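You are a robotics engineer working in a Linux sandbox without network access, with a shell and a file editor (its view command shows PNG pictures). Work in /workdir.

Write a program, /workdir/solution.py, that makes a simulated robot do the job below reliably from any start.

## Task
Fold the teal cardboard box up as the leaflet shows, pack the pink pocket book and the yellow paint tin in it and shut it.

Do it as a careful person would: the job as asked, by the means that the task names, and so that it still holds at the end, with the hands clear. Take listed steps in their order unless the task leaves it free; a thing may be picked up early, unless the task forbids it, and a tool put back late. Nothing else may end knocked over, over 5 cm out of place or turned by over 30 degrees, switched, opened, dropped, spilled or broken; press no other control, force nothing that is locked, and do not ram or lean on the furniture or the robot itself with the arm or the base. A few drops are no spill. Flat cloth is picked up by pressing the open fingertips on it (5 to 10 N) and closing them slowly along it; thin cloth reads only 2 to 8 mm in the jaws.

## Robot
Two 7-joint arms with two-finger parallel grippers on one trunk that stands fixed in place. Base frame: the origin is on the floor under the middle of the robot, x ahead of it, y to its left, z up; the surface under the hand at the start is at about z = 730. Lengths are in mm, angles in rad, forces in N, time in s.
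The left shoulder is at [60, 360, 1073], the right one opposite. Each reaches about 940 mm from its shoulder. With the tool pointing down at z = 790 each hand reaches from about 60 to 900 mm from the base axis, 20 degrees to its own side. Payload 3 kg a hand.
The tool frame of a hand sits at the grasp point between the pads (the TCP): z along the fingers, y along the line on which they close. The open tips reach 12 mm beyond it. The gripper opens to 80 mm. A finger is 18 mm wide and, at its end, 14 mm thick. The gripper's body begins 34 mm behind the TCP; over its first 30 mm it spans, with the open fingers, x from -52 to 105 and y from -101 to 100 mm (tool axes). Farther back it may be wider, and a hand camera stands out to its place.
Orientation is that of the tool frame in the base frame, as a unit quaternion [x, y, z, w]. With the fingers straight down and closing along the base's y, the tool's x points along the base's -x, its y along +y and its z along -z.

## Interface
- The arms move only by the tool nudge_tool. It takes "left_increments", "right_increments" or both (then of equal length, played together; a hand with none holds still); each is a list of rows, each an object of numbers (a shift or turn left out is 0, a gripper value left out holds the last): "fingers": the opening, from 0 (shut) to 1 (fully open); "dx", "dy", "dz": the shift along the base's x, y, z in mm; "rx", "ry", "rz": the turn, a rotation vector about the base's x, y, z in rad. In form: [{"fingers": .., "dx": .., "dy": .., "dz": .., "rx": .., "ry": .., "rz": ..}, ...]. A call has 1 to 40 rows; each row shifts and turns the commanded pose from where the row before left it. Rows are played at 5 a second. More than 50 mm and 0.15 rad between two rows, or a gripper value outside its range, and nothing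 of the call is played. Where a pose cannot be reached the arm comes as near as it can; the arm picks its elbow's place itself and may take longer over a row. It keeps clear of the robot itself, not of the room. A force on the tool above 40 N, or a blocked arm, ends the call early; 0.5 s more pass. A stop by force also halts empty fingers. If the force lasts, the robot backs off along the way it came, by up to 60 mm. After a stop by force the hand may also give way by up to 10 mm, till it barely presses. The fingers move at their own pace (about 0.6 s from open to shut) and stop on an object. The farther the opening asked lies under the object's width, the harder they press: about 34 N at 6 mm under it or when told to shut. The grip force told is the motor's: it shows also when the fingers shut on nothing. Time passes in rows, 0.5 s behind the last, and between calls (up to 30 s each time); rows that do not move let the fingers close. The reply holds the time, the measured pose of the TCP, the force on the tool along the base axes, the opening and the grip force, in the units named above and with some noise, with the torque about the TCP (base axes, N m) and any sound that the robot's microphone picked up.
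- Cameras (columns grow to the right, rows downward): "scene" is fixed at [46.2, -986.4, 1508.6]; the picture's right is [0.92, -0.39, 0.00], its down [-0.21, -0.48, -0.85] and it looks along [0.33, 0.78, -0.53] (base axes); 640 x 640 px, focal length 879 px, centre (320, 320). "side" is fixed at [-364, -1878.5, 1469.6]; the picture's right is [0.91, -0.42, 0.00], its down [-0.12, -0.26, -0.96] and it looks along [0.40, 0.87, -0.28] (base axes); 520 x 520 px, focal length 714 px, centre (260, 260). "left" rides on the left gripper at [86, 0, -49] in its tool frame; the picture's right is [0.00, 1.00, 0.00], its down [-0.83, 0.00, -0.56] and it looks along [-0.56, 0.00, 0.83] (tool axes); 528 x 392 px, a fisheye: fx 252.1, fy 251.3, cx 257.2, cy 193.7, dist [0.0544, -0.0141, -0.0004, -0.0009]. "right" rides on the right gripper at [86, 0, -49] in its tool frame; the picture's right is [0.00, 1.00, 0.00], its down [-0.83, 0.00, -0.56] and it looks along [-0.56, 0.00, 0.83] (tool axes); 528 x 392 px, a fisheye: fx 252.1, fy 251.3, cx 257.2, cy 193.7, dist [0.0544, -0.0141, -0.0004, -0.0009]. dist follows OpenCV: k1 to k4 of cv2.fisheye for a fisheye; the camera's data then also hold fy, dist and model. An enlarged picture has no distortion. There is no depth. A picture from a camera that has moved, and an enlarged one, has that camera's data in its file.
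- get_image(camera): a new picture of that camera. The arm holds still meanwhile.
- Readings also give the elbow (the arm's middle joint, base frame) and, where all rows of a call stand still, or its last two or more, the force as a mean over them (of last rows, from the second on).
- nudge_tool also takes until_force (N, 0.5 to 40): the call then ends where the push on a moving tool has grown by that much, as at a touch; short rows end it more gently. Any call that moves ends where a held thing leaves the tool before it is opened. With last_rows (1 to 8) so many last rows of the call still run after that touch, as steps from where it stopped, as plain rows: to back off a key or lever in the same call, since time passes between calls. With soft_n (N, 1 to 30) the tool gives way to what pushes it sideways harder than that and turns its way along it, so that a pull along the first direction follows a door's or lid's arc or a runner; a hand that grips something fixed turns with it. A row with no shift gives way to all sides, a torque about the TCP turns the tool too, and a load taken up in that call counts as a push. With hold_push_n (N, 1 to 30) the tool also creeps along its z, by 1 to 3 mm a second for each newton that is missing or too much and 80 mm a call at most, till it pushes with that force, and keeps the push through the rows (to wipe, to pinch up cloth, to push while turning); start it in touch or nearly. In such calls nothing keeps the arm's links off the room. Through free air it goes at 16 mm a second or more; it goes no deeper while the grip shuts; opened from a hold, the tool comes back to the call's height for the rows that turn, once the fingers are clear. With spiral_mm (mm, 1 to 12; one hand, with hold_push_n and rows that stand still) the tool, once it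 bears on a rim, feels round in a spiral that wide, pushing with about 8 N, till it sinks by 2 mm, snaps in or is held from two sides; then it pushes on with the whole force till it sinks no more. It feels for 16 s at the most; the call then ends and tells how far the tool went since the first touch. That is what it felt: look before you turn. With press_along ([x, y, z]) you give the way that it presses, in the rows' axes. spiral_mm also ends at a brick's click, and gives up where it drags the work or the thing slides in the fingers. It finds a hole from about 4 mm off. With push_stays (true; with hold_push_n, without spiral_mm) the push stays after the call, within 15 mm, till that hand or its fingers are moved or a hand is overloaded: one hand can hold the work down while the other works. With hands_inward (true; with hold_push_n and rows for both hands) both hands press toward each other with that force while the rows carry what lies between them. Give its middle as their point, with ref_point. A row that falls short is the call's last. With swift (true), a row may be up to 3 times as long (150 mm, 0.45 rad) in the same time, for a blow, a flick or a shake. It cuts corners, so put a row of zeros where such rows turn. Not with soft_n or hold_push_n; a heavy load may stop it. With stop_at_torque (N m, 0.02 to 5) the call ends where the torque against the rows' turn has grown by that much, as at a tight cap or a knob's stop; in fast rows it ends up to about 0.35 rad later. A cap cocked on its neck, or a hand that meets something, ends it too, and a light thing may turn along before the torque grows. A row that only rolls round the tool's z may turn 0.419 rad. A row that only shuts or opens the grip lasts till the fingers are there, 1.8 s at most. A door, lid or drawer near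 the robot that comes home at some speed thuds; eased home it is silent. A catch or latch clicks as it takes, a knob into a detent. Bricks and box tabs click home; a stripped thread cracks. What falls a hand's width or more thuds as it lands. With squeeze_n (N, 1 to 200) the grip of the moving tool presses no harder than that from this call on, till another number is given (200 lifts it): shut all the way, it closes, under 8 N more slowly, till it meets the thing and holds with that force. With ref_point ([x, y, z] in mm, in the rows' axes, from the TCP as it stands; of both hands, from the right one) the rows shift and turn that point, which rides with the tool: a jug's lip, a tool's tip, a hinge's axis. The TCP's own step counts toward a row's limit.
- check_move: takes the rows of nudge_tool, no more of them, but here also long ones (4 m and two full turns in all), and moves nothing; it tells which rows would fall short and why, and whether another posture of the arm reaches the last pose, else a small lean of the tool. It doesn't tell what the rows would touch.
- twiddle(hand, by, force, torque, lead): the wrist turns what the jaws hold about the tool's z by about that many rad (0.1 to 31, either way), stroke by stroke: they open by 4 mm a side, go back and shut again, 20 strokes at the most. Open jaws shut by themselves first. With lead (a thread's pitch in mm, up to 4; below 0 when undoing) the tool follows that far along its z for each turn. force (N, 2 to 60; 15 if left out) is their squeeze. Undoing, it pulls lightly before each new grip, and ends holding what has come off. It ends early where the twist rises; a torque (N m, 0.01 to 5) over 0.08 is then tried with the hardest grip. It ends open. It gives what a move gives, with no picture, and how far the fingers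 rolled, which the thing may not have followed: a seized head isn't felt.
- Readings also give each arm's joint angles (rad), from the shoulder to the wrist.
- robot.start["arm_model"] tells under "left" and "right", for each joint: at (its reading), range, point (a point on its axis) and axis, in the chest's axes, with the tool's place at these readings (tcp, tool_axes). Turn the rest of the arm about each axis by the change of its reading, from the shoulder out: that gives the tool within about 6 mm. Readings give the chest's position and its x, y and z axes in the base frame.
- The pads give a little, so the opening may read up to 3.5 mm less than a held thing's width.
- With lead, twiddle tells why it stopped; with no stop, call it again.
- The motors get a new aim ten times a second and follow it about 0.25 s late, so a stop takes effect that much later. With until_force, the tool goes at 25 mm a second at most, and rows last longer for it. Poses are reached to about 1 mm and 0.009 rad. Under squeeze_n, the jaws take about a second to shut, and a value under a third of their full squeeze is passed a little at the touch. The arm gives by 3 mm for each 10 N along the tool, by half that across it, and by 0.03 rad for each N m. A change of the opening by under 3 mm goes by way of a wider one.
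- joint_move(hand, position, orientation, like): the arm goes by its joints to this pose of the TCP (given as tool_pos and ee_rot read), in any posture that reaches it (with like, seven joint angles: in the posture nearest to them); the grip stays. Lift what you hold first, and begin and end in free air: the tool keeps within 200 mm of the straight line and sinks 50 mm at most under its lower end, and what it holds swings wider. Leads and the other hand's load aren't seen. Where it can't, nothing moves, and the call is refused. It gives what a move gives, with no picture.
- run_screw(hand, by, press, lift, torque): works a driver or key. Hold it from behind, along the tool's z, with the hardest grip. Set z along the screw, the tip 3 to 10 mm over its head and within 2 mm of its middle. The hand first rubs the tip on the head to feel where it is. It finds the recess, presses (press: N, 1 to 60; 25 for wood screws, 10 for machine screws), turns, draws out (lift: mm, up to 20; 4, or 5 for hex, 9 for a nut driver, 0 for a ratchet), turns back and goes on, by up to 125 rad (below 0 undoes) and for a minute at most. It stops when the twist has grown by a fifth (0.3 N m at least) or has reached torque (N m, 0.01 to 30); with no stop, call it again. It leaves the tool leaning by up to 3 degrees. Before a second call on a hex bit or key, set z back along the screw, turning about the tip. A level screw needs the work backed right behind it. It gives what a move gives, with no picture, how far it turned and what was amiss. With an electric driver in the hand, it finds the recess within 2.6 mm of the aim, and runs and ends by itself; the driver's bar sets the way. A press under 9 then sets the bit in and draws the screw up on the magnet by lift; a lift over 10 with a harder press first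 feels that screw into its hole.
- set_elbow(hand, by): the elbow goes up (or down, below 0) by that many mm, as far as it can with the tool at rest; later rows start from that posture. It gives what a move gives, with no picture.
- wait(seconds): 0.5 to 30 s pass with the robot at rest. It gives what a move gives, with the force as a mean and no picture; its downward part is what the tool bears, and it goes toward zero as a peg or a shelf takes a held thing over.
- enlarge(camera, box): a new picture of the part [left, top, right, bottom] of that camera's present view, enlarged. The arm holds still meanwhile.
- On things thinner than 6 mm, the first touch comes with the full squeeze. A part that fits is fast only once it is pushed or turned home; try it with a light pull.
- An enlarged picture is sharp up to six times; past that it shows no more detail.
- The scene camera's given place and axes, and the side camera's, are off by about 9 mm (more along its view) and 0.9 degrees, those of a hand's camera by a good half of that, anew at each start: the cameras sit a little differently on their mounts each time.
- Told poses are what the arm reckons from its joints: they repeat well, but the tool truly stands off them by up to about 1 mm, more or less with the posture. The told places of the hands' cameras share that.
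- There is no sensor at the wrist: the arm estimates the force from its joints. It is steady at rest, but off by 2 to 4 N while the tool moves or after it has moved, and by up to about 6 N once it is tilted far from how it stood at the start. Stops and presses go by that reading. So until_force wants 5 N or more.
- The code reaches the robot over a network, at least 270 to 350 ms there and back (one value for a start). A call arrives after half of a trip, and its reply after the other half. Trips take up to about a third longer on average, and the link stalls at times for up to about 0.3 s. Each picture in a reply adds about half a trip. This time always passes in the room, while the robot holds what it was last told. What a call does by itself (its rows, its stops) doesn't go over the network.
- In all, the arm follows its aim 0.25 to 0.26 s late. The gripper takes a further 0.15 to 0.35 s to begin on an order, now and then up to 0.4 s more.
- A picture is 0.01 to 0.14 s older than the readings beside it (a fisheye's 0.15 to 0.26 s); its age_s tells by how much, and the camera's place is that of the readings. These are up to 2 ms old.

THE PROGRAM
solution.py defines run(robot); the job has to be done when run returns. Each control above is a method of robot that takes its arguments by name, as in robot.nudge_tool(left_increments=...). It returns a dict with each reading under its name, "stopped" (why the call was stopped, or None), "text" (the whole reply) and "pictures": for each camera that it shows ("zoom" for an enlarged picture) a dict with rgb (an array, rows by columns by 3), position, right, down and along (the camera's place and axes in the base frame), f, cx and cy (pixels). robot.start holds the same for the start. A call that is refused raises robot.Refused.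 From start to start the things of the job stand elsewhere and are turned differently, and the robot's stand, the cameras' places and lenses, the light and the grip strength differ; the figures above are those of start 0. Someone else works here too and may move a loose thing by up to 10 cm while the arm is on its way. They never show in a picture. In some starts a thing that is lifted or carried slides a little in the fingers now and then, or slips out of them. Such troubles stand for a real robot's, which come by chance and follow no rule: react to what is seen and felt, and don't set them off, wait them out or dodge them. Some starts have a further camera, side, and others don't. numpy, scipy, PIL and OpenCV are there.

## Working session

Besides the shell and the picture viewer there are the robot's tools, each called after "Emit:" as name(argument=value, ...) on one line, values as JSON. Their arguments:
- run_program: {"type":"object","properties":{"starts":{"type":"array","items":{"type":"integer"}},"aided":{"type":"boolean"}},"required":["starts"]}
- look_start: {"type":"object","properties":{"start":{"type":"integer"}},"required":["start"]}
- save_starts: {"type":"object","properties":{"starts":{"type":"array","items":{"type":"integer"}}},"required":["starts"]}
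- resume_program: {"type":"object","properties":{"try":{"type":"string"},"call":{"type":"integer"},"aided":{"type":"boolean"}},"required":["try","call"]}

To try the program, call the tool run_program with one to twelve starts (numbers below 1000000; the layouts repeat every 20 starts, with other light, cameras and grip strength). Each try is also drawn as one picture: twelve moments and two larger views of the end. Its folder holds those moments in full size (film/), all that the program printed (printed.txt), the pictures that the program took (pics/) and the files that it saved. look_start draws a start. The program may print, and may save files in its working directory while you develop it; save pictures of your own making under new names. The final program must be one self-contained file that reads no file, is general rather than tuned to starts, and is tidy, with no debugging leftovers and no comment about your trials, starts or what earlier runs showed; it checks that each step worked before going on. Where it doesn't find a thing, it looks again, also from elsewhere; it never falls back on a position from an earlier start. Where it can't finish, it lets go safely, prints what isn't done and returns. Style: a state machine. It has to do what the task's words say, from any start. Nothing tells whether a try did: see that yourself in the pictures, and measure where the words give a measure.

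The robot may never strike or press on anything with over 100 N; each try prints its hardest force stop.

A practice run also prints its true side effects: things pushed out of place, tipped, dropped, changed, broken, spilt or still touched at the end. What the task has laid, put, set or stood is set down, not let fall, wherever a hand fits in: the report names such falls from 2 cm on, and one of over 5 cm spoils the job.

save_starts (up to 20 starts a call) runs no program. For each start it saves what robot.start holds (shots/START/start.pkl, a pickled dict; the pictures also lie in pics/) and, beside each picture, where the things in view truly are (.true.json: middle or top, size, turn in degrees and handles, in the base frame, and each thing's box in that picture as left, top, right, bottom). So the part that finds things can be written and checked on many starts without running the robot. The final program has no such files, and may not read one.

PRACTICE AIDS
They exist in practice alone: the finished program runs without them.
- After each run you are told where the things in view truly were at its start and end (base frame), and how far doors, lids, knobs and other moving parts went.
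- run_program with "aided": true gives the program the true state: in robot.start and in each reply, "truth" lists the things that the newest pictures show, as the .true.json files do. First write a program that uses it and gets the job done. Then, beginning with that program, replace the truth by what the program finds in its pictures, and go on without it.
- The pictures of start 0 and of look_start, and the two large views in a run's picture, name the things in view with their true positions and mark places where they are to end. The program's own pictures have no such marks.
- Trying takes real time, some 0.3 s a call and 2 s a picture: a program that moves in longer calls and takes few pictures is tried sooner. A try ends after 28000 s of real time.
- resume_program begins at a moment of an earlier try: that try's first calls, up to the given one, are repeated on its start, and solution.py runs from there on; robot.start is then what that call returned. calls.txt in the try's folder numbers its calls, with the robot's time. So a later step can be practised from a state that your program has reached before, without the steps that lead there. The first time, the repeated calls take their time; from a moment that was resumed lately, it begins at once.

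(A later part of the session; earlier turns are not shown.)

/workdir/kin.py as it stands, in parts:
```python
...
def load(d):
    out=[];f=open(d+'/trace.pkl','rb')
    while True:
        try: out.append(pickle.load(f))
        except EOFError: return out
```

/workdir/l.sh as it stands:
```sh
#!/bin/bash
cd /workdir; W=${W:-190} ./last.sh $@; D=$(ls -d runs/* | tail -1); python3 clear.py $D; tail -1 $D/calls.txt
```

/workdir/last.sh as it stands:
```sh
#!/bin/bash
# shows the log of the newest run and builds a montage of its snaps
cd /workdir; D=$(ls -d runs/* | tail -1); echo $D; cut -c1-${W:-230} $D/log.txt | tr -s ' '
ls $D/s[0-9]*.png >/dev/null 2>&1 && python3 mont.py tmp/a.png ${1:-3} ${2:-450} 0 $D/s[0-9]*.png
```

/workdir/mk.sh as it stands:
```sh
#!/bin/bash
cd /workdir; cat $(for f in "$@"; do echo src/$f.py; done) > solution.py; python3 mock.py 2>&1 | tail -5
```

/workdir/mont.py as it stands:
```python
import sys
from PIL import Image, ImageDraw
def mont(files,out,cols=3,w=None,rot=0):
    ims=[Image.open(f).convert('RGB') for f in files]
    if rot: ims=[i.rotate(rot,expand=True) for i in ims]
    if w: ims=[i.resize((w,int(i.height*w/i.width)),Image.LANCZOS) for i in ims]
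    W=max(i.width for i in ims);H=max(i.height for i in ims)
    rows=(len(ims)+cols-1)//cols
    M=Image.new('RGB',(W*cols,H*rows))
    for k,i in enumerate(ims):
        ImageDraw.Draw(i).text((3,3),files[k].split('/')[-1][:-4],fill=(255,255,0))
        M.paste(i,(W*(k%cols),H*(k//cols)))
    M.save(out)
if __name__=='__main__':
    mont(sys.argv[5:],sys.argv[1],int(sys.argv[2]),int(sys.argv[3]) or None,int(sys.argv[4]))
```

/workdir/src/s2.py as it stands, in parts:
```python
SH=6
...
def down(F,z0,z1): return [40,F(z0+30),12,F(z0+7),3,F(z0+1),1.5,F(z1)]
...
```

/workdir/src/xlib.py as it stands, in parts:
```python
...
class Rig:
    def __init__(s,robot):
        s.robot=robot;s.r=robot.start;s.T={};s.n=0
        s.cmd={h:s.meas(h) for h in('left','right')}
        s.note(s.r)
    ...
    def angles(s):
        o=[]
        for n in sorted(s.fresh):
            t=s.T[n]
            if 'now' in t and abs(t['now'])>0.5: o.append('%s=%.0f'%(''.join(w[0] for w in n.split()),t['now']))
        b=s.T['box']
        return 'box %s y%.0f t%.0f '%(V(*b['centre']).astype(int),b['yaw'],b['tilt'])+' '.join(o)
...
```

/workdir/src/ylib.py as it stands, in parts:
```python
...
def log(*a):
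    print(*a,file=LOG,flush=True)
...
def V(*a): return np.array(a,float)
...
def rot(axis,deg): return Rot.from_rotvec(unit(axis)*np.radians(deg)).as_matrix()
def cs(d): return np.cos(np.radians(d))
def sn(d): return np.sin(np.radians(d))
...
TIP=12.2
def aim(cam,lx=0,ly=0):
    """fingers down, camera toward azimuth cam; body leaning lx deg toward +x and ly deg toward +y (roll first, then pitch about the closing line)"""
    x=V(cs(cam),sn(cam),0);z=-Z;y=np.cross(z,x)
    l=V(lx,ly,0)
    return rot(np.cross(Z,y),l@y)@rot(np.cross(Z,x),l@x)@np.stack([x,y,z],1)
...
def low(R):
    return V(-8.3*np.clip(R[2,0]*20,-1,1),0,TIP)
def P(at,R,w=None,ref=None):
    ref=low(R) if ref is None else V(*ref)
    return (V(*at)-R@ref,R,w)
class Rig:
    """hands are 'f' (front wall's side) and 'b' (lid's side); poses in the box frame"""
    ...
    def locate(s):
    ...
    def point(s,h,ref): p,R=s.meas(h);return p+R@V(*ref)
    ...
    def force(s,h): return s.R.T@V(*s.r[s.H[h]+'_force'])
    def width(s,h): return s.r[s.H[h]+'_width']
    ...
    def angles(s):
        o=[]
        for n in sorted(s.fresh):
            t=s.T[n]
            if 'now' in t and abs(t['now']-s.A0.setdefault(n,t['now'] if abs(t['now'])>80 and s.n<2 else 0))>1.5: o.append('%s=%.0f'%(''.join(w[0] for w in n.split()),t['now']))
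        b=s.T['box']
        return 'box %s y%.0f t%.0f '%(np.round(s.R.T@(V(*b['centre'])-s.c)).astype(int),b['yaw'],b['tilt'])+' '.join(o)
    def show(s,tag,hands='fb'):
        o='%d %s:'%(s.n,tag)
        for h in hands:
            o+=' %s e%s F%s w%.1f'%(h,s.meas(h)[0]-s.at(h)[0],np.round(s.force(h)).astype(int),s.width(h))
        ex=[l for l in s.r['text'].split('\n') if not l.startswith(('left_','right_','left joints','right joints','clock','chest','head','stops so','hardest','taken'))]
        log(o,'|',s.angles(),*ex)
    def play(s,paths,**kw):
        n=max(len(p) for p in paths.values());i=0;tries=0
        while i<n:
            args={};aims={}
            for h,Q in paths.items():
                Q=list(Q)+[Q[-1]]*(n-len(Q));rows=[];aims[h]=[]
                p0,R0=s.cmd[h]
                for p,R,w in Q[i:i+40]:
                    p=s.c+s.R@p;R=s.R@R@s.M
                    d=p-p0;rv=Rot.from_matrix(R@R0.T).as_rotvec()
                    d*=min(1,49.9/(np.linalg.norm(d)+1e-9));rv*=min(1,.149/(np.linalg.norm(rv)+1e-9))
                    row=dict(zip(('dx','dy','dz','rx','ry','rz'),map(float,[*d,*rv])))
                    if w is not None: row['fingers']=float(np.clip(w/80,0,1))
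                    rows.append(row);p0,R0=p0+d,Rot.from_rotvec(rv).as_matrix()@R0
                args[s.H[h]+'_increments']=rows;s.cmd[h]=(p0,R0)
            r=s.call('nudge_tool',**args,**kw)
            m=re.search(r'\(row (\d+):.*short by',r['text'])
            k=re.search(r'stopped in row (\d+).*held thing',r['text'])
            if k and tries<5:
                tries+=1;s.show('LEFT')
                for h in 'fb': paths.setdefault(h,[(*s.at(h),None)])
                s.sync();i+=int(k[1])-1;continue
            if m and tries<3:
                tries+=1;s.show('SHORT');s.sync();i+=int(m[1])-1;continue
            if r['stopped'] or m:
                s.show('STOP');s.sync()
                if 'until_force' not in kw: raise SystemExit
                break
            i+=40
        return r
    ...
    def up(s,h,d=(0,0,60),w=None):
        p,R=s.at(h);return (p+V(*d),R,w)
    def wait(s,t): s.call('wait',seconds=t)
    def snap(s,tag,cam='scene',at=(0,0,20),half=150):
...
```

Emit:
resume_program(try="049_start16", call=82, aided=true)

```text
start 16: the program ran to its end; ended at 260 s after 8 calls; force stops 1, the hardest at 40 N; side effects: bx lid is still touched; picture: runs/050_start16/film.png
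truly, at the start (base frame, mm): teal cardboard box middle [464.0, -48.0, 731.0], turned 3.0 degrees; pink pocket book middle [451.0, 388.0, 740.0], turned 88.0 degrees; teal cardboard box inside top [464.0, -47.0, 733.0], turned 3.0 degrees; yellow paint tin middle [569.0, 335.0, 739.0], turned -33.0 degrees; teal cardboard box right front ear middle [574.0, -145.0, 731.0], turned to -0.0 degrees (shut 90.0, open 0.0); teal cardboard box front wall middle [469.0, -149.0, 731.0], turned to -0.0 degrees (shut 90.0, open 0.0); teal cardboard box wall top middle [470.0, -176.0, 731.0], turned to -0.0 degrees (shut 90.0, open 0.0); teal cardboard box inner wall middle [472.0, -203.0, 731.0], turned to 0.0 degrees (shut 90.0, open 0.0); teal cardboard box right side middle [569.0, -43.0, 731.0], turned to -0.0 degrees (shut 90.0, open 0.0); teal cardboard box left front ear middle [364.0, -156.0, 731.0], turned to -0.0 degrees (shut 90.0, open 0.0); teal cardboard box left side middle [358.0, -54.0, 731.0], turned to -0.0 degrees (shut 90.0, open 0.0); teal cardboard box right back ear middle [564.0, 57.0, 731.0], turned to 0.0 degrees (shut 90.0, open 0.0); teal cardboard box back wall middle [459.0, 52.0, 731.0], turned to -0.0 degrees (shut 90.0, open 0.0); teal cardboard box lid flap middle [449.0, 239.0, 731.0], turned to 0.0 degrees (shut 90.0, open 0.0); box leaflet middle [810.0, -33.0, 863.0], turned -80.0 degrees; teal cardboard box lid middle [454.0, 148.0, 731.0], turned to 0.0 degrees (shut 90.0, open 0.0)
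truly, at the end (base frame, mm): teal cardboard box middle [491.0, -48.0, 732.0], turned 5.0 degrees; pink pocket book middle [451.0, 388.0, 740.0], turned 88.0 degrees; teal cardboard box inside top [491.0, -46.0, 733.0], turned 5.0 degrees; yellow paint tin middle [569.0, 335.0, 739.0], turned -33.0 degrees; teal cardboard box right lid wing middle [567.0, 159.0, 732.0], turned to 1.1 degrees (shut 90.0, open 0.0); teal cardboard box lid middle [473.0, 148.0, 731.0], turned to 0.0 degrees (shut 90.0, open 0.0); teal cardboard box lid flap middle [464.0, 238.0, 732.0], turned to 0.2 degrees (shut 90.0, open 0.0); teal cardboard box wall top middle [497.0, -121.0, 780.0], turned to 87.1 degrees (shut 90.0, open 0.0); teal cardboard box back wall middle [481.0, 53.0, 732.0], turned to -0.0 degrees (shut 90.0, open 0.0); teal cardboard box right back ear middle [539.0, 32.0, 756.0], turned to 86.5 degrees (shut 90.0, open 0.0); teal cardboard box front wall middle [498.0, -124.0, 756.0], turned to 89.4 degrees (shut 90.0, open 0.0); teal cardboard box inner wall middle [497.0, -117.0, 756.0], turned to 92.0 degrees (shut 90.0, open 0.0); teal cardboard box left lid wing middle [378.0, 142.0, 732.0], turned to 0.2 degrees (shut 90.0, open 0.0); teal cardboard box left back ear middle [429.0, 22.0, 756.0], turned to 85.2 degrees (shut 90.0, open 0.0); teal cardboard box left side middle [409.0, -55.0, 756.0], turned to 89.1 degrees (shut 90.0, open 0.0); teal cardboard box right side middle [572.0, -40.0, 756.0], turned to 89.1 degrees (shut 90.0, open 0.0)
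truly, parts that move: teal cardboard box right front ear turns from 90 (shut) to 0 (open) degrees: -0 at the start, -0 to -0 on the way, -0 at the end; teal cardboard box front wall turns from 90 (shut) to 0 (open) degrees: -0 at the start, -0 to 90.5 on the way, 89.4 at the end; teal cardboard box wall top turns from 90 (shut) to 0 (open) degrees: -0 at the start, -0 to 87.1 on the way, 87.1 at the end; teal cardboard box inner wall turns from 90 (shut) to 0 (open) degrees: 0 at the start, 0 to 102 on the way, 92 at the end; teal cardboard box right side turns from 90 (shut) to 0 (open) degrees: -0 at the start, -0 to 89.1 on the way, 89.1 at the end; teal cardboard box left front ear turns from 90 (shut) to 0 (open) degrees: -0 at the start, -0 to 90.7 on the way, 89.6 at the end; teal cardboard box left side turns from 90 (shut) to 0 (open) degrees: -0 at the start, -0 to 89.1 on the way, 89.1 at the end; teal cardboard box right back ear turns from 90 (shut) to 0 (open) degrees: 0 at the start, 0 to 86.6 on the way, 86.5 at the end
```

```bash
cd /workdir; sed -i "s/if 'now' in t and abs(t\['now'\])>0.5:/if 'now' in t and abs(t['now']-s.A0.setdefault(n,t['now'] if abs(t['now'])>80 and s.n<2 else 0))>1.5:/; s/s.T={};s.n=0/s.T={};s.A0={};s.n=0/" src/ylib.py; ./l.sh
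```

```text
runs/050_start16
2 down in[-45.5 3.2] out[44.8 2. ] ff2: b e[ 1.3 -0.1 6.5] F[-3 3 14] w76.3 | box [0 0 2] y5 t0 fw=89 iw=92 lbe=85 lfe=90 ls=89 rbe=86 wt=87
3 edge in[-42.9 3. ] out[38.3 2.5] ff8: b e[ 1.3 -0.4 6.7] F[ 0 4 15] w67.2 | box [0 0 2] y5 t0 fw=89 iw=92 lbe=85 lfe=90 ls=89 rbe=86 rlw=1 wt=87
4 roll4 in[-43. 2.6] out[30.4 6.5] ff2: b e[ 0. -0.9 5.6] F[-3 1 10] w59.5 | box [0 0 2] y5 t0 fw=89 iw=92 lbe=85 lfe=90 ls=89 rbe=86 rlw=1 wt=87
5 roll8 in[-42.8 2.1] out[29.6 11.1] ff0: b e[ 0.3 -0.9 5. ] F[-2 1 10] w59.0 | box [0 0 2] y5 t0 fw=89 iw=92 lbe=85 lfe=90 ls=89 rbe=86 rlw=1 wt=87
6 roll14 in[-42.1 2. ] out[26.5 18.6] ff0: b e[ 0.6 -0.7 4.8] F[-1 1 12] w56.6 | box [0 0 2] y5 t0 fw=89 iw=92 lbe=85 lfe=90 ls=89 rbe=86 rlw=1 wt=87
7 roll20 in[-41.4 2.1] out[21.4 24.8] ff0: b e[ 0.8 -0.4 4.4] F[ 2 2 11] w52.8 | box [1 0 2] y5 t0 fw=89 iw=92 lbe=85 lfe=90 ls=89 rbe=86 rlw=1 wt=87
8 STOP: f e[-0.6 -0.5 -0.2] F[0 1 0] w6.0 b e[ 5.5 -1.3 5.6] F[-1 0 2] w56.9 | box [-1 -1 2] y5 t0 fw=89 iw=92 lbe=85 lfe=90 ls=89 rbe=86 rlw=1 wt=87 stopped in row 2 (left hand): the fo
runs/050_start16 min 249 bulge block call 2 ['263 wrist bulge c8 stop']
90 260.2 s nudge_tool
```

```bash
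cd /workdir; python3 - <<'E'
from kin import *
import glob
for d in sorted(glob.glob('runs/*')):
    try: tr=load(d)
    except Exception: continue
    for i,(n,k,r) in enumerate(tr):
        if r.get('stopped') and 'force' in str(r['stopped']) and 'until_force' not in k:
            ls=[l for l in r['text'].split('\n') if l.startswith(('stopped','hardest'))]
            print(d,i+1,' | '.join(ls)[:330])
E
```

```text
runs/015_start16 3 stopped in row 3 (left hand): the force on the tool passed its limit at 40 N (the readings are from after the stop); the commanded pose is now the measured one
runs/023_start16 6 stopped in row 11 (right hand): the force on the tool passed its limit at 40 N (the readings are from after the stop); the commanded pose is now the measured one
runs/028_start16 2 stopped in row 17 (left hand): the force on the tool passed its limit at 40 N (the readings are from after the stop); the commanded pose is now the measured one
runs/030_start16 3 stopped in row 1 (left hand): the force on the tool passed its limit at 40 N (the readings are from after the stop); the commanded pose is now the measured one
runs/031_start16 2 stopped in row 11 (right hand): the force on the tool passed its limit at 40 N (the readings are from after the stop); the commanded pose is now the measured one
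runs/032_start16 11 stopped in row 1 (right hand): the force on the tool passed its limit at 40 N (the readings are from after the stop); the commanded pose is now the measured one
runs/034_start16 2 stopped in row 16 (right hand): the force on the tool passed its limit at 40 N (the readings are from after the stop); the commanded pose is now the measured one
runs/038_start16 7 stopped in row 15 (right hand): the force on the tool passed its limit at 40 N (the readings are from after the stop); the commanded pose is now the measured one
runs/039_start16 3 stopped in row 11 (right hand): the force on the tool passed its limit at 40 N (the readings are from after the stop); the commanded pose is now the measured one
runs/039_start16 6 stopped in row 11 (right hand): the force on the tool passed its limit at 40 N (the readings are from after the stop); the commanded pose is now the measured one
runs/039_start16 9 stopped in row 11 (right hand): the force on the tool passed its limit at 40 N (the readings are from after the stop); the commanded pose is now the measured one
runs/039_start16 12 stopped in row 11 (right hand): the force on the tool passed its limit at 40 N (the readings are from after the stop); the commanded pose is now the measured one
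runs/039_start16 15 stopped in row 8 (right hand): the force on the tool passed its limit at 40 N (the readings are from after the stop); the commanded pose is now the measured one
runs/039_start16 18 stopped in row 11 (right hand): the force on the tool passed its limit at 40 N (the readings are from after the stop); the commanded pose is now the measured one
runs/039_start16 21 stopped in row 12 (right hand): the force on the tool passed its limit at 40 N (the readings are from after the stop); the commanded pose is now the measured one
runs/039_start16 24 stopped in row 15 (right hand): the force on the tool passed its limit at 40 N (the readings are from after the stop); the commanded pose is now the measured one
runs/039_start16 44 stopped in row 12 (right hand): the force on the tool passed its limit at 40 N (the readings are from after the stop); the commanded pose is now the measured one
runs/040_start16 46 stopped in row 12 (right hand): the force on the tool passed its limit at 40 N (the readings are from after the stop); the commanded pose is now the measured one
runs/043_start16 27 stopped in row 7 (right hand): the force on the tool passed its limit at 47 N (the readings are from after the stop) (hand on the other arm); the commanded pose is now the measured one
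runs/050_start16 8 stopped in row 2 (left hand): the force on the tool passed its limit at 40 N (the readings are from after the stop); the commanded pose is now the measured one
```

```bash
cd /workdir; cat > src/s4.py <<'E'
class Jaw:
    """poses of a hand that pins the card with one finger and works a panel with the other"""
    def __init__(s,g,h,hinge,d,cam,pitch=0):
        s.g,s.h,s.d=g,h,d;s.o=V(*hinge,0);s.t=np.cross(Z,d)
        s.R0=aim(cam,pitch*cs(cam),pitch*sn(cam));s.sg=np.sign(s.R0[:,1]@d);s.xr=low(s.R0)[0]
    def F(s,A,roll,w,z,wc=None):
        return P(s.o-s.d*A+Z*z,rot(s.t,-roll)@s.R0,w if wc is None else wc,(s.xr,-s.sg*(w/2+HEEL),TIP))
    def rz(s,ref): p=s.g.point(s.h,ref)-s.o;return V(p@s.d,p[2])
    def heel(s): return s.rz((s.xr,-s.sg*(s.g.width(s.h)/2+HEEL),TIP))
    def toe(s): return s.rz((s.xr,s.sg*s.g.width(s.h)/2,TIP))
    def go(s,tag,W,**k):
        s.g.go(**{s.h:W},**k);s.g.show('%s in%s out%s ff%.0f'%(tag,s.heel(),s.toe(),s.g.r[s.g.H[s.h]+'_finger_force']),s.h)
HEEL=11
def scoop(j,L,W=78,deep=10,sq=12,rho=28,gap=4):
    g=j.g;A=W+HEEL-L-gap;z=3-deep;r0=-.5
    j.go('down',[j.F(A,r0,W,62)]+down(lambda z:j.F(A,r0,W,z),3,z))
    r0-=np.degrees((j.toe()[1]-j.heel()[1]+2.7)/(W+HEEL))
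    j.go('level',[j.F(A,r0,W,z)])
    j.go('edge',[j.F(A,r0,W-gap,z,W-30)]*5,squeeze_n=sq)
    w0=g.width(j.h);e=j.toe()[0];A0=w0+HEEL-L
    def geo(r): return A0*cs(r)+np.sqrt(max(0,L*L-(A0*sn(r))**2))-HEEL
    for a,b in((0,4),(4,10),(10,18),(18,rho)):
        j.go('roll%d'%b,[j.F(A0+L-e,r0+r,geo(r),z,W-30) for r in np.linspace(a,b,4)[1:]])
    j.go('back',[j.F(A0+L-e,r,geo(r),z,W-30) for r in(rho*.8,rho*.6)]+[j.F(A0+L-e,rho*.5,geo(rho*.5),4,W-30)]+[j.F(A0+L-e,rho*.5,geo(rho*.5),5,80)]*3)
    return e
def crease(j,L,a0,top,W=78,deep=9):
    z=3-deep;A=W+HEEL-L*cs(a0)-4
    j.go('plant',[4,j.F(A-6,3,W,7),j.F(A,3,W,6),2,j.F(A,3,W,z)],squeeze_n=200)
    def tri(a,rho):
        if a<90+rho: return (A+L*cs(a))*cs(rho)+(L*sn(a)-1.5)*sn(rho)+1.5-HEEL
        return (A*sn(a)+1.5*cs(a)+1.5)/sn(a-rho)-HEEL
    for aa in((40,50),(60,70),(80,90,100),(110,120,130),(140,150),(160,)):
        rows=[]
        for a in aa:
            rho=np.interp(a,(a0,80,120,160),(3,22,25,17));w=tri(a,rho);rows+=[j.F(A,rho,w,z,w-3)]*2
        j.go('a%d w%.0f'%(a,w),rows)
    j.g.wait(5)
    j.go('off',[j.F(A,rho,w,4,w-3),j.F(A,rho,w,6,w+20),j.F(A,rho,w+30,12),j.F(A,10,w+45,30),j.F(A,0,w+45,70)])
E
cat > src/e15.py <<'E'
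def run(robot):
    g=Rig(robot)
    g.go(f=[P((-60,-50,120),aim(-90),SH),P((-60,-150,120),aim(-90),SH)])
    for sx in(1,-1):
        g.locate();j=Jaw(g,'b',(77.5*sx,210),X*sx,90)
        e=scoop(j,39.5);g.locate()
        crease(j,39.5,25,160)
    g.snap('end',at=(0,150,20))
E
./mk.sh ylib s2 s4 e15
```

```text
mock ok, 78 s
```

Emit:
resume_program(try="049_start16", call=82, aided=true)

```text
start 16: the program ran to its end; ended at 256 s after 6 calls; force stops 1, the hardest at 40 N; side effects: bx lid is still touched; picture: runs/051_start16/film.png
truly, at the start (base frame, mm): teal cardboard box middle [464.0, -48.0, 731.0], turned 3.0 degrees; pink pocket book middle [451.0, 388.0, 740.0], turned 88.0 degrees; teal cardboard box inside top [464.0, -47.0, 733.0], turned 3.0 degrees; yellow paint tin middle [569.0, 335.0, 739.0], turned -33.0 degrees; teal cardboard box right front ear middle [574.0, -145.0, 731.0], turned to -0.0 degrees (shut 90.0, open 0.0); teal cardboard box front wall middle [469.0, -149.0, 731.0], turned to -0.0 degrees (shut 90.0, open 0.0); teal cardboard box wall top middle [470.0, -176.0, 731.0], turned to -0.0 degrees (shut 90.0, open 0.0); teal cardboard box inner wall middle [472.0, -203.0, 731.0], turned to 0.0 degrees (shut 90.0, open 0.0); teal cardboard box right side middle [569.0, -43.0, 731.0], turned to -0.0 degrees (shut 90.0, open 0.0); teal cardboard box left front ear middle [364.0, -156.0, 731.0], turned to -0.0 degrees (shut 90.0, open 0.0); teal cardboard box left side middle [358.0, -54.0, 731.0], turned to -0.0 degrees (shut 90.0, open 0.0); teal cardboard box right back ear middle [564.0, 57.0, 731.0], turned to 0.0 degrees (shut 90.0, open 0.0); teal cardboard box back wall middle [459.0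, 52.0, 731.0], turned to -0.0 degrees (shut 90.0, open 0.0); teal cardboard box lid flap middle [449.0, 239.0, 731.0], turned to 0.0 degrees (shut 90.0, open 0.0); box leaflet middle [810.0, -33.0, 863.0], turned -80.0 degrees; teal cardboard box lid middle [454.0, 148.0, 731.0], turned to 0.0 degrees (shut 90.0, open 0.0)
truly, at the end (base frame, mm): teal cardboard box middle [496.0, -49.0, 732.0], turned 6.0 degrees; pink pocket book middle [451.0, 388.0, 740.0], turned 88.0 degrees; teal cardboard box inside top [496.0, -47.0, 733.0], turned 6.0 degrees; yellow paint tin middle [569.0, 335.0, 739.0], turned -33.0 degrees; teal cardboard box right lid wing middle [572.0, 159.0, 732.0], turned to 0.3 degrees (shut 90.0, open 0.0); teal cardboard box lid middle [477.0, 147.0, 731.0], turned to 0.0 degrees (shut 90.0, open 0.0); teal cardboard box lid flap middle [469.0, 237.0, 732.0], turned to 0.2 degrees (shut 90.0, open 0.0); teal cardboard box wall top middle [503.0, -122.0, 780.0], turned to 87.1 degrees (shut 90.0, open 0.0); teal cardboard box back wall middle [487.0, 52.0, 732.0], turned to -0.0 degrees (shut 90.0, open 0.0); teal cardboard box right back ear middle [544.0, 31.0, 756.0], turned to 86.5 degrees (shut 90.0, open 0.0); teal cardboard box front wall middle [504.0, -125.0, 756.0], turned to 89.4 degrees (shut 90.0, open 0.0); teal cardboard box inner wall middle [503.0, -118.0, 756.0], turned to 92.0 degrees (shut 90.0, open 0.0); teal cardboard box left lid wing middle [382.0, 141.0, 732.0], turned to 0.2 degrees (shut 90.0, open 0.0); teal cardboard box right front ear middle [556.0, -117.0, 756.0], turned to 89.6 degrees (shut 90.0, open 0.0); teal cardboard box left side middle [415.0, -57.0, 756.0], turned to 89.1 degrees (shut 90.0, open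 0.0); teal cardboard box left back ear middle [434.0, 21.0, 756.0], turned to 85.2 degrees (shut 90.0, open 0.0)
truly, parts that move: teal cardboard box right front ear turns from 90 (shut) to 0 (open) degrees: -0 at the start, -0 to 89.6 on the way, 89.6 at the end; teal cardboard box front wall turns from 90 (shut) to 0 (open) degrees: -0 at the start, -0 to 89.4 on the way, 89.4 at the end; teal cardboard box wall top turns from 90 (shut) to 0 (open) degrees: -0 at the start, -0 to 87.1 on the way, 87.1 at the end; teal cardboard box inner wall turns from 90 (shut) to 0 (open) degrees: 0 at the start, 0 to 92 on the way, 92 at the end; teal cardboard box right side turns from 90 (shut) to 0 (open) degrees: -0 at the start, -0 to 89.1 on the way, 89.1 at the end; teal cardboard box left front ear turns from 90 (shut) to 0 (open) degrees: -0 at the start, -0 to 89.6 on the way, 89.6 at the end; teal cardboard box left side turns from 90 (shut) to 0 (open) degrees: -0 at the start, -0 to 89.1 on the way, 89.1 at the end; teal cardboard box right back ear turns from 90 (shut) to 0 (open) degrees: 0 at the start, 0 to 86.5 on the way, 86.5 at the end
```

```bash
cd /workdir; ./l.sh
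```

```text
runs/051_start16
2 down in[-44.8 3.2] out[44.9 0.8] ff2: b e[ 1.3 -0.4 9.2] F[-2 5 21] w78.7 | box [0 0 2] y5 t0 fw=89 iw=92 lfe=90 ls=89 rbe=86 rfe=90 wt=87
3 level in[-44.8 3.2] out[44.9 0.8] ff2: b e[ 1.2 -0.4 9.4] F[-2 5 22] w78.7 | box [0 0 2] y5 t0 fw=89 iw=92 lfe=90 ls=89 rbe=86 rfe=90 wt=87
4 edge in[-44.3 2.8] out[40.4 0.5] ff11: b e[ 1.3 -0.9 9.1] F[-1 6 24] w73.7 | box [1 0 2] y5 t0 fw=89 iw=92 lfe=90 ls=89 rbe=86 rfe=90 wt=87
5 roll4 in[-44.3 2.7] out[40.1 5.2] ff11: b e[ 0.3 -0.8 8.4] F[-5 4 20] w73.4 | box [1 0 2] y5 t0 fw=89 iw=92 lfe=90 ls=89 rbe=86 rfe=90 rlw=6 wt=87
6 STOP: f e[-0.3 -0.2 -0.5] F[-1 1 1] w6.0 b e[ 1.7 -2.4 9.6] F[3 1 2] w70.6 | box [ 4 -3 2] y6 t0 fw=89 iw=92 lfe=90 ls=89 rbe=86 rfe=90 wt=87 stopped in row 3 (left hand): the force on
runs/051_start16 min 249 bulge block call 4 ['261 fore bulge c6 stop']
88 255.9 s nudge_tool
```

```bash
cd /workdir; sed -i "s/if 'until_force' not in kw: raise SystemExit/if 'until_force' not in kw and not getattr(s,'lenient',0): raise SystemExit/; s/s.show('STOP');s.sync()/getattr(s,'lenient',0) or s.show('STOP');s.sync()/" src/ylib.py
cat > src/e16.py <<'E'
def run(robot):
    g=Rig(robot);g.lenient=1
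    g.go(f=[P((-60,-50,120),aim(-90),SH),P((-60,-150,120),aim(-90),SH)])
    for pitch in(0,4,12):
      for deep in(4,7,10):
        for sx,y in((1,210),(-1,210),(1,180)):
            g.locate();j=Jaw(g,'b',(77.5*sx,y),X*sx,90,pitch);A=45;W=78;z=3-deep
            g.go(b=[j.F(A,0,W,12),3,j.F(A,0,W,4),1.5,j.F(A,0,W,z)]);o='p%d d%d s%d F%s'%(pitch,deep,sx,g.force('b').round())
            if not g.r['stopped']: g.go(b=[j.F(A,r,W,z) for r in np.linspace(1.5,28,18)]);o+=' F%s %s'%(g.force('b').round(),j.heel())
            if not g.r['stopped']: g.go(b=[j.F(A,r,W,z) for r in np.linspace(25,0,8)]);o+=' back'
            log(o,g.angles()[:22],re.findall(r'stopped in row \d+',g.r['text']))
            g.go(b=g.up('b',(0,0,20)),step=7)
E
./mk.sh ylib s2 s4 e16
```

```text
mock ok, 329 s
```

Emit:
resume_program(try="049_start16", call=82, aided=true)

```text
start 16: the program ran to its end; ended at 559 s after 107 calls; force stops 3, the hardest at 49 N; side effects: none; picture: runs/052_start16/film.png
truly, at the start (base frame, mm): teal cardboard box middle [464.0, -48.0, 731.0], turned 3.0 degrees; pink pocket book middle [451.0, 388.0, 740.0], turned 88.0 degrees; teal cardboard box inside top [464.0, -47.0, 733.0], turned 3.0 degrees; yellow paint tin middle [569.0, 335.0, 739.0], turned -33.0 degrees; teal cardboard box right front ear middle [574.0, -145.0, 731.0], turned to -0.0 degrees (shut 90.0, open 0.0); teal cardboard box front wall middle [469.0, -149.0, 731.0], turned to -0.0 degrees (shut 90.0, open 0.0); teal cardboard box wall top middle [470.0, -176.0, 731.0], turned to -0.0 degrees (shut 90.0, open 0.0); teal cardboard box inner wall middle [472.0, -203.0, 731.0], turned to 0.0 degrees (shut 90.0, open 0.0); teal cardboard box right side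 middle [569.0, -43.0, 731.0], turned to -0.0 degrees (shut 90.0, open 0.0); teal cardboard box left front ear middle [364.0, -156.0, 731.0], turned to -0.0 degrees (shut 90.0, open 0.0); teal cardboard box left side middle [358.0, -54.0, 731.0], turned to -0.0 degrees (shut 90.0, open 0.0); teal cardboard box right back ear middle [564.0, 57.0, 731.0], turned to 0.0 degrees (shut 90.0, open 0.0); teal cardboard box back wall middle [459.0, 52.0, 731.0], turned to -0.0 degrees (shut 90.0, open 0.0); teal cardboard box lid flap middle [449.0, 239.0, 731.0], turned to 0.0 degrees (shut 90.0, open 0.0); box leaflet middle [810.0, -33.0, 863.0], turned -80.0 degrees; teal cardboard box lid middle [454.0, 148.0, 731.0], turned to 0.0 degrees (shut 90.0, open 0.0)
truly, at the end (base frame, mm): teal cardboard box middle [489.0, -44.0, 732.0], turned 6.0 degrees; pink pocket book middle [451.0, 388.0, 740.0], turned 88.0 degrees; teal cardboard box inside top [489.0, -42.0, 733.0], turned 6.0 degrees; yellow paint tin middle [569.0, 335.0, 739.0], turned -33.0 degrees; teal cardboard box right lid wing middle [562.0, 164.0, 732.0], turned to 0.8 degrees (shut 90.0, open 0.0); teal cardboard box lid middle [468.0, 151.0, 731.0], turned to 0.0 degrees (shut 90.0, open 0.0); teal cardboard box right back ear middle [536.0, 36.0, 756.0], turned to 86.3 degrees (shut 90.0, open 0.0); teal cardboard box back wall middle [478.0, 56.0, 732.0], turned to -0.1 degrees (shut 90.0, open 0.0); teal cardboard box wall top middle [497.0, -117.0, 780.0], turned to 87.1 degrees (shut 90.0, open 0.0); teal cardboard box lid flap middle [458.0, 241.0, 732.0], turned to 0.3 degrees (shut 90.0, open 0.0); teal cardboard box front wall middle [498.0, -120.0, 756.0], turned to 89.4 degrees (shut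 90.0, open 0.0); teal cardboard box inner wall middle [497.0, -113.0, 756.0], turned to 92.0 degrees (shut 90.0, open 0.0); teal cardboard box left back ear middle [426.0, 25.0, 756.0], turned to 85.0 degrees (shut 90.0, open 0.0); teal cardboard box right front ear middle [550.0, -111.0, 756.0], turned to 89.6 degrees (shut 90.0, open 0.0); teal cardboard box right side middle [571.0, -35.0, 756.0], turned to 89.0 degrees (shut 90.0, open 0.0); teal cardboard box left lid wing middle [373.0, 144.0, 732.0], turned to 0.3 degrees (shut 90.0, open 0.0)
truly, parts that move: teal cardboard box right front ear turns from 90 (shut) to 0 (open) degrees: -0 at the start, -0 to 89.6 on the way, 89.6 at the end; teal cardboard box front wall turns from 90 (shut) to 0 (open) degrees: -0 at the start, -0 to 89.4 on the way, 89.4 at the end; teal cardboard box wall top turns from 90 (shut) to 0 (open) degrees: -0 at the start, -0 to 87.1 on the way, 87.1 at the end; teal cardboard box inner wall turns from 90 (shut) to 0 (open) degrees: 0 at the start, 0 to 92 on the way, 92 at the end; teal cardboard box right side turns from 90 (shut) to 0 (open) degrees: -0 at the start, -0 to 89.1 on the way, 89 at the end; teal cardboard box left front ear turns from 90 (shut) to 0 (open) degrees: -0 at the start, -0 to 89.6 on the way, 89.6 at the end; teal cardboard box left side turns from 90 (shut) to 0 (open) degrees: -0 at the start, -0 to 89.1 on the way, 89 at the end; teal cardboard box right back ear turns from 90 (shut) to 0 (open) degrees: 0 at the start, 0 to 86.5 on the way, 86.3 at the end
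```

```bash
cd /workdir; ./l.sh
```

```text
runs/052_start16
p0 d4 s1 F[-0. 3. 9.] F[1. 3. 9.] [-44.5 3.7] back box [0 0 2] y5 t0 fw=8 []
p0 d4 s-1 F[-2. 3. 9.] F[-3. 1. 11.] [-45.9 3.5] back box [2 1 2] y5 t0 fw=8 []
p0 d4 s1 F[-0. 2. 9.] F[1. 3. 9.] [-44.3 3.6] back box [0 0 2] y5 t0 fw=8 []
p0 d7 s1 F[-2. 4. 14.] F[ 3. 3. 14.] [-44.3 3. ] back box [ 0 -1 2] y5 t0 f []
p0 d7 s-1 F[-3. 5. 14.] F[-2. -1. 16.] [-45.4 2.8] back box [2 1 2] y5 t0 fw=8 []
p0 d7 s1 F[-2. 4. 15.] F[ 2. 3. 16.] [-44.5 2.9] back box [0 0 2] y5 t0 fw=8 []
p0 d10 s1 F[-4. 5. 21.] F[ 1. 3. 20.] [-44.5 2.4] back box [ 0 -1 2] y5 t0 f []
p0 d10 s-1 F[-5. 5. 24.] F[-4. 5. 24.] [-45. 1.7] back box [1 0 2] y5 t0 fw=8 []
p0 d10 s1 F[-2. 5. 24.] F[ 2. 1. 24.] [-44.3 1.9] back box [0 0 2] y5 t0 fw=8 []
p4 d4 s1 F[-1. 3. 14.] F[1. 1. 9.] [-44.7 3.2] back box [-1 0 2] y5 t0 f []
p4 d4 s-1 F[-3. 5. 11.] F[-1. 2. 14.] [-45.3 2.6] back box [2 0 2] y5 t0 fw=8 []
p4 d4 s1 F[ 0. 4. 11.] F[ 1. -0. 9.] [-51.9 2.8] box [-5 3 2] y6 t0 f ['stopped in row 17']
p4 d7 s1 F[-1. 2. 18.] F[-2. 2. 18.] [-41.5 2.1] back box [-1 0 2] y6 t0 f []
p4 d7 s-1 F[-2. 3. 17.] F[-4. 4. 18.] [-48.8 2.1] back box [0 0 2] y6 t0 fw=8 []
p4 d7 s1 F[-3. 6. 19.] F[-1. 5. 18.] [-41.6 2.4] back box [0 0 2] y6 t0 fw=8 []
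p4 d10 s1 F[-2. 7. 26.] F[ 0. 3. 23.] [-41.2 1.8] back box [-1 0 2] y6 t0 f []
p4 d10 s-1 F[-4. 5. 31.] F[-5. 5. 28.] [-49.2 1.6] back box [1 0 2] y6 t0 fw=8 []
p4 d10 s1 F[-2. 6. 28.] F[-2. 6. 27.] [-41.3 1.6] back box [-3 1 1] y6 t0 f ['stopped in row 4']
p12 d4 s1 F[-2. 1. 12.] F[-1. 3. 9.] [-42.9 2.3] back box [ 0 -2 2] y6 t0 f []
p12 d4 s-1 F[1. 2. 6.] F[-0. 0. 5.] [-46.7 3.3] back box [0 1 2] y6 t0 fw=8 []
p12 d4 s1 F[ 1. 1. 10.] F[1. 2. 8.] [-43.3 3.1] back box [ 0 -1 2] y6 t0 f []
p12 d7 s1 F[-1. 6. 17.] F[-1. 2. 13.] [-43.6 2.3] back box [ 0 -1 2] y6 t0 f []
p12 d7 s-1 F[-3. 2. 15.] F[-2. 3. 11.] [-46. 2.1] back box [0 1 2] y6 t0 fw=8 ['stopped in row 8']
p12 d7 s1 F[-4. 3. 15.] F[ 0. 3. 11.] [-44.5 2.2] back box [ 0 -1 2] y6 t0 f []
p12 d10 s1 F[-3. 4. 23.] F[-0. 1. 18.] [-45.4 1.8] back box [0 0 2] y6 t0 fw=8 []
p12 d10 s-1 F[-5. 4. 20.] F[2. 4. 5.] [-46.9 3.2] box [2 0 2] y6 t0 fw=8 ['stopped in row 18']
p12 d10 s1 F[-2. 5. 22.] F[ 1. 4. 19.] [-44.9 1.8] back box [1 0 2] y6 t0 fw=8 []
runs/052_start16 min 205 elbow fore call 62 ['250 wrist block c47 stop', '251 wrist block c71 stop', '273 fore bulge c91 stop', '259 bulge bulge c102 stop']
189 558.7 s nudge_tool
```

```bash
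cd /workdir; python3 - <<'E'
from kin import *
np.set_printoptions(precision=3,suppress=True,linewidth=200)
for d in('runs/052_start16','runs/051_start16','runs/050_start16'):
  tr=load(d)
  for i,(n,k,r) in enumerate(tr):
    if r.get('stopped'):
        print(d,i+1,[l for l in r['text'].split('\n') if l.startswith(('stopped','hardest','taken','stops'))])
        for j in(i-1,i):
            q=tr[j][2];print('   ',q['clock'],np.array(q['left_joint angles']),q['left_tool_pos'],q['left_width'],q['left_force'],q['left_torque'])
E
```

```text
runs/052_start16 47 ['stops so far: 1, the hardest at 40 N', 'stopped in row 17 (left hand): the force on the tool passed its limit at 40 N (the readings are from after the stop); the commanded pose is now the measured one']
    378.1 [-0.122  0.709  0.466  2.135 -0.616  0.415 -0.66 ] [563.6, 133.4, 745.1] 78.2 [-0.3, 4.4, 10.6] [-0.2, 0.73, -0.05]
    382.2 [ 0.777  0.656 -0.501  2.199 -1.422 -0.19   0.403] [546.7, 135.9, 762.8] 77.0 [1.0, -0.4, 8.7] [-0.06, 0.36, -0.1]
runs/052_start16 71 ['stops so far: 2, the hardest at 49 N', 'stopped in row 4 (left hand): the force on the tool passed its limit at 49 N (the readings are from after the stop); the commanded pose is now the measured one']
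    452.4 [ 0.511  0.59  -0.183  2.133 -2.005  0.054  0.897] [546.8, 136.4, 765.2] 76.1 [-2.4, 5.4, 27.0] [0.13, 1.16, -0.2]
    454.0 [ 0.449  0.592 -0.162  2.234 -1.272 -0.024  0.136] [548.8, 138.1, 759.5] 76.3 [4.7, -1.3, 10.2] [-0.09, 0.43, 0.13]
runs/052_start16 91 ['stops so far: 3, the hardest at 49 N', 'stopped in row 8 (left hand): the force on the tool passed its limit at 40 N (the readings are from after the stop); the commanded pose is now the measured one']
    509.0 [-0.525  0.609  0.826  2.519 -0.147  0.532 -0.99 ] [396.3, 150.6, 765.6] 76.1 [-2.2, 3.0, 10.9] [-0.03, -0.41, 0.17]
    511.7 [ 0.159  0.469  0.253  2.756 -0.278 -0.211 -0.805] [385.5, 149.6, 745.6] 77.8 [0.8, 2.8, 2.2] [-0.16, 0.21, -0.2]
runs/052_start16 102 ['stops so far: 4, the hardest at 49 N', 'stopped in row 18 (left hand): the arm was blocked (forearm on something outside); the commanded pose is now the measured one']
    540.8 [ 0.169  0.471  0.192  2.737 -0.497 -0.195 -0.632] [384.2, 150.8, 745.4] 76.6 [-5.5, 3.3, 20.3] [0.07, -0.61, 0.09]
    545.1 [-0.6    0.644  0.871  2.545 -0.347  0.489 -0.846] [395.2, 152.0, 764.7] 77.3 [1.7, 4.2, 5.0] [-0.13, -0.17, 0.1]
runs/052_start16 103 ['stops so far: 5, the hardest at 49 N', 'stopped in row 3 (left hand): the arm was blocked; the commanded pose is now the measured one']
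    545.1 [-0.6    0.644  0.871  2.545 -0.347  0.489 -0.846] [395.2, 152.0, 764.7] 77.3 [1.7, 4.2, 5.0] [-0.13, -0.17, 0.1]
    546.5 [-0.625  0.632  0.906  2.546 -0.328  0.515 -0.855] [394.2, 150.3, 772.7] 77.8 [2.2, 1.3, 0.3] [0.07, 0.16, -0.09]
runs/051_start16 6 ['stops so far: 1, the hardest at 40 N', 'stopped in row 3 (left hand): the force on the tool passed its limit at 40 N (the readings are from after the stop); the commanded pose is now the measured one']
    253.9 [ 0.152  0.593  0.173  2.243 -0.361  0.304 -0.848] [554.2, 168.6, 746.3] 73.4 [-5.0, 3.6, 19.7] [-0.11, 0.93, -0.5]
    255.9 [ 0.281  0.565  0.042  2.3   -0.449  0.162 -0.733] [553.3, 167.0, 752.3] 70.6 [2.9, 1.4, 2.2] [-0.24, 0.27, -0.17]
runs/050_start16 8 ['stops so far: 1, the hardest at 40 N', 'stopped in row 2 (left hand): the force on the tool passed its limit at 40 N (the readings are from after the stop); the commanded pose is now the measured one']
    259.1 [ 0.782  0.606 -0.442  2.403 -0.538 -0.147 -0.485] [543.7, 168.0, 757.3] 52.8 [1.7, 2.2, 11.4] [-0.17, 0.46, -0.26]
    260.2 [ 0.822  0.609 -0.476  2.412 -0.532 -0.162 -0.478] [543.3, 167.0, 759.6] 56.9 [-0.9, 0.1, 2.2] [0.09, 0.14, -0.16]
```

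```bash
cd /workdir; python3 - <<'E'
from kin import *
import glob,re
np.set_printoptions(precision=2,suppress=True,linewidth=200)
for d in sorted(glob.glob('runs/*'))[:-3]:
    try: tr=load(d)
    except Exception: continue
    prev=None
    for i,(n,k,r) in enumerate(tr):
        if r.get('stopped') and 'force' in str(r['stopped']) and 'until_force' not in k and prev:
            h=re.search(r'\((\w+) hand\)',r['text'])[1]
            print(d[5:8],i+1,h[0],np.array(prev[h+'_joint angles']),np.array(r[h+'_joint angles']))
        if 'left_width' in r: prev=r
print('e16 per trial')
tr=load('runs/052_start16')
for i,(n,k,r) in enumerate(tr[:30]): print(i+1,r['clock'],np.array(r['left_joint angles']),r['left_elbow'])
E
```

```text
015 3 l [ 0.33  0.69  0.36  2.12  0.49  0.15 -1.34] [ 0.32  0.73  0.36  2.1   0.48  0.12 -1.35]
023 6 r [ 0.14  0.52  0.67  2.66  0.71 -0.3  -1.67] [ 0.31  0.41  0.41  2.55  0.66  0.07 -1.61]
028 2 l [ 0.37  0.27  0.27  2.39  0.26  0.37 -1.13] [ 0.52  0.68  0.2   2.11  0.14  0.22 -0.98]
030 3 l [ 0.6   0.67  0.13  2.13  0.33  0.22 -1.13] [ 0.6   0.66  0.13  2.13  0.33  0.22 -1.13]
031 2 r [ 0.34  0.45  0.24  2.37 -0.31  0.35 -0.78] [ 0.38  0.56  0.19  2.33 -0.36  0.29 -0.74]
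032 11 r [ 0.36  0.57  0.2   2.29 -0.35  0.3  -0.75] [ 0.36  0.57  0.2   2.29 -0.35  0.31 -0.76]
034 2 r [-0.12  0.35  0.63  2.69 -0.1   0.08 -1.1 ] [ 0.05  0.5   0.54  2.64 -0.1   0.09 -1.  ]
038 7 r [0.74 0.38 0.04 2.62 0.22 0.22 0.47] [0.73 0.43 0.04 2.58 0.22 0.21 0.46]
039 3 r [ 0.82  0.31 -0.07  2.71  0.16  0.12  0.49] [0.68 0.41 0.04 2.63 0.23 0.2  0.39]
039 6 r [0.69 0.37 0.03 2.64 0.23 0.22 0.4 ] [0.68 0.41 0.04 2.62 0.23 0.2  0.39]
039 9 r [0.69 0.37 0.03 2.64 0.22 0.23 0.4 ] [0.73 0.41 0.   2.66 0.21 0.1  0.43]
039 12 r [ 0.74  0.37 -0.01  2.68  0.2   0.13  0.44] [0.73 0.41 0.   2.65 0.21 0.1  0.43]
039 15 r [ 0.74  0.37 -0.01  2.68  0.2   0.13  0.44] [ 0.76  0.41 -0.02  2.68  0.2   0.04  0.46]
039 18 r [ 0.78  0.38 -0.03  2.69  0.19  0.07  0.46] [ 0.76  0.42 -0.03  2.67  0.19  0.06  0.46]
039 21 r [ 0.78  0.37 -0.04  2.69  0.19  0.08  0.46] [ 0.79  0.42 -0.05  2.68  0.18  0.01  0.47]
039 24 r [ 0.81  0.38 -0.06  2.71  0.18  0.03  0.48] [ 0.78  0.43 -0.05  2.67  0.18  0.03  0.46]
039 44 r [ 0.36  0.39  0.21  2.66 -0.46  0.14 -0.69] [ 0.45  0.43  0.1   2.65 -0.52  0.08 -0.64]
040 46 r [ 0.87  0.36 -0.11  2.69  0.35  0.1   0.29] [ 0.77  0.42 -0.06  2.6   0.36  0.23  0.23]
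043 27 r [-0.15  0.52  0.49  2.25 -0.24  0.41 -1.16] [-0.07  0.72  0.53  2.02 -0.21  0.46 -1.15]
e16 per trial
1 245.8 [-0.34  0.29  0.61  2.53  0.12  0.3  -1.36] [222.1, 367.9, 1357.0]
2 248.7 [ 0.15  0.6   0.17  2.22 -0.28  0.34 -0.92] [301.1, 308.0, 1287.9]
3 253.2 [ 1.06  0.69 -0.66  2.46 -0.36 -0.3  -0.52] [226.8, 165.1, 1275.1]
4 255.6 [ 0.14  0.61  0.19  2.21 -0.31  0.36 -0.89] [302.2, 311.1, 1287.0]
5 257.1 [ 0.13  0.56  0.2   2.24 -0.31  0.37 -0.89] [291.9, 313.1, 1298.1]
6 260.2 [ 0.42  0.41  0.04  2.67 -0.44  0.06 -0.58] [243.1, 274.1, 1329.8]
7 264.7 [-0.14  0.49  0.55  2.41 -0.05  0.72 -1.03] [276.1, 348.2, 1318.0]
8 267.2 [ 0.41  0.41  0.04  2.67 -0.47  0.04 -0.57] [245.1, 276.0, 1329.0]
9 268.6 [ 0.32  0.35  0.13  2.69 -0.43  0.11 -0.61] [233.0, 291.0, 1340.9]
10 271.9 [ 0.15  0.64  0.23  2.16 -0.35  0.39 -0.83] [307.0, 304.0, 1280.0]
11 276.4 [ 1.11  0.72 -0.7   2.39 -0.55 -0.25 -0.29] [220.0, 155.0, 1270.2]
12 278.9 [ 0.13  0.64  0.25  2.15 -0.38  0.4  -0.8 ] [307.8, 307.9, 1279.0]
13 280.4 [ 0.12  0.6   0.26  2.17 -0.37  0.41 -0.81] [300.2, 311.1, 1289.0]
14 283.3 [ 0.07  0.62  0.25  2.2  -0.38  0.38 -0.85] [305.9, 322.1, 1284.1]
15 287.7 [ 1.07  0.71 -0.72  2.44 -0.55 -0.31 -0.35] [228.0, 161.9, 1271.0]
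16 290.1 [ 0.    0.63  0.31  2.19 -0.47  0.4  -0.79] [309.9, 333.9, 1281.1]
17 291.6 [-0.01  0.59  0.32  2.22 -0.46  0.4  -0.79] [301.1, 336.1, 1292.1]
18 295.2 [ 0.32  0.42  0.1   2.65 -0.66  0.08 -0.41] [252.1, 289.1, 1327.0]
19 299.8 [-0.27  0.55  0.66  2.4  -0.18  0.73 -0.94] [284.9, 370.1, 1309.1]
20 302.4 [ 0.32  0.43  0.1   2.64 -0.67  0.08 -0.4 ] [252.1, 289.0, 1326.9]
21 303.9 [ 0.21  0.38  0.21  2.66 -0.61  0.14 -0.47] [243.0, 303.9, 1336.9]
22 307.6 [ 0.05  0.66  0.32  2.14 -0.47  0.43 -0.74] [313.9, 322.0, 1275.1]
23 312.0 [ 1.14  0.76 -0.79  2.32 -0.93 -0.27  0.09] [221.9, 149.1, 1262.9]
24 314.4 [ 0.01  0.67  0.35  2.14 -0.53  0.43 -0.7 ] [316.0, 330.0, 1273.1]
25 315.9 [-0.01  0.63  0.37  2.16 -0.52  0.43 -0.7 ] [308.0, 332.1, 1282.9]
26 319.1 [-0.05  0.65  0.36  2.18 -0.52  0.42 -0.76] [313.0, 345.1, 1278.1]
27 323.6 [ 1.16  0.81 -0.87  2.35 -0.97 -0.37  0.11] [223.9, 142.9, 1253.2]
28 326.1 [-0.12  0.67  0.42  2.17 -0.61  0.44 -0.7 ] [317.0, 358.1, 1273.9]
29 327.5 [-0.12  0.63  0.41  2.2  -0.61  0.43 -0.68] [310.0, 357.0, 1284.0]
30 331.7 [ 0.21  0.44  0.16  2.62 -0.89  0.1  -0.23] [261.1, 302.9, 1324.1]
```

```bash
cd /workdir; ls runs | head -8; ls runs/00[0-3]*/ runs/00[0-3]*/pics | head -60
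```

```text
002_start12
003_start0
004_start6
005_start6
006_start6
007_start6
008_start6
009_start6
runs/002_start12/:
calls.txt
film
film.png
pics
printed.txt
sc.png
solution.py

runs/002_start12/pics:
000_left.json
000_left.png
000_right.json
000_right.png
000_scene.json
000_scene.png
000_side.json
000_side.png
002_scene.json
002_scene.png

runs/003_start0/:
calls.txt
film
film.png
out.pkl
pics
printed.txt
solution.py

runs/003_start0/pics:
000_left.json
000_left.png
000_right.json
000_right.png
000_scene.json
000_scene.png
000_side.json
000_side.png
002_right.json
002_right.png
003_zoom.json
003_zoom.png
004_zoom.json
004_zoom.png
005_zoom.json
005_zoom.png
006_zoom.json
006_zoom.png
007_zoom.json
007_zoom.png
009_zoom.json
009_zoom.png
011_right.json
011_right.png
012_zoom.json
012_zoom.png
013_zoom.json
013_zoom.png
015_zoom.json
```

```bash
cd /workdir; python3 mont.py tmp/a.png 3 480 0 $(ls runs/003_start0/pics/*zoom.png | head -6)
```

```text
(no output)
```

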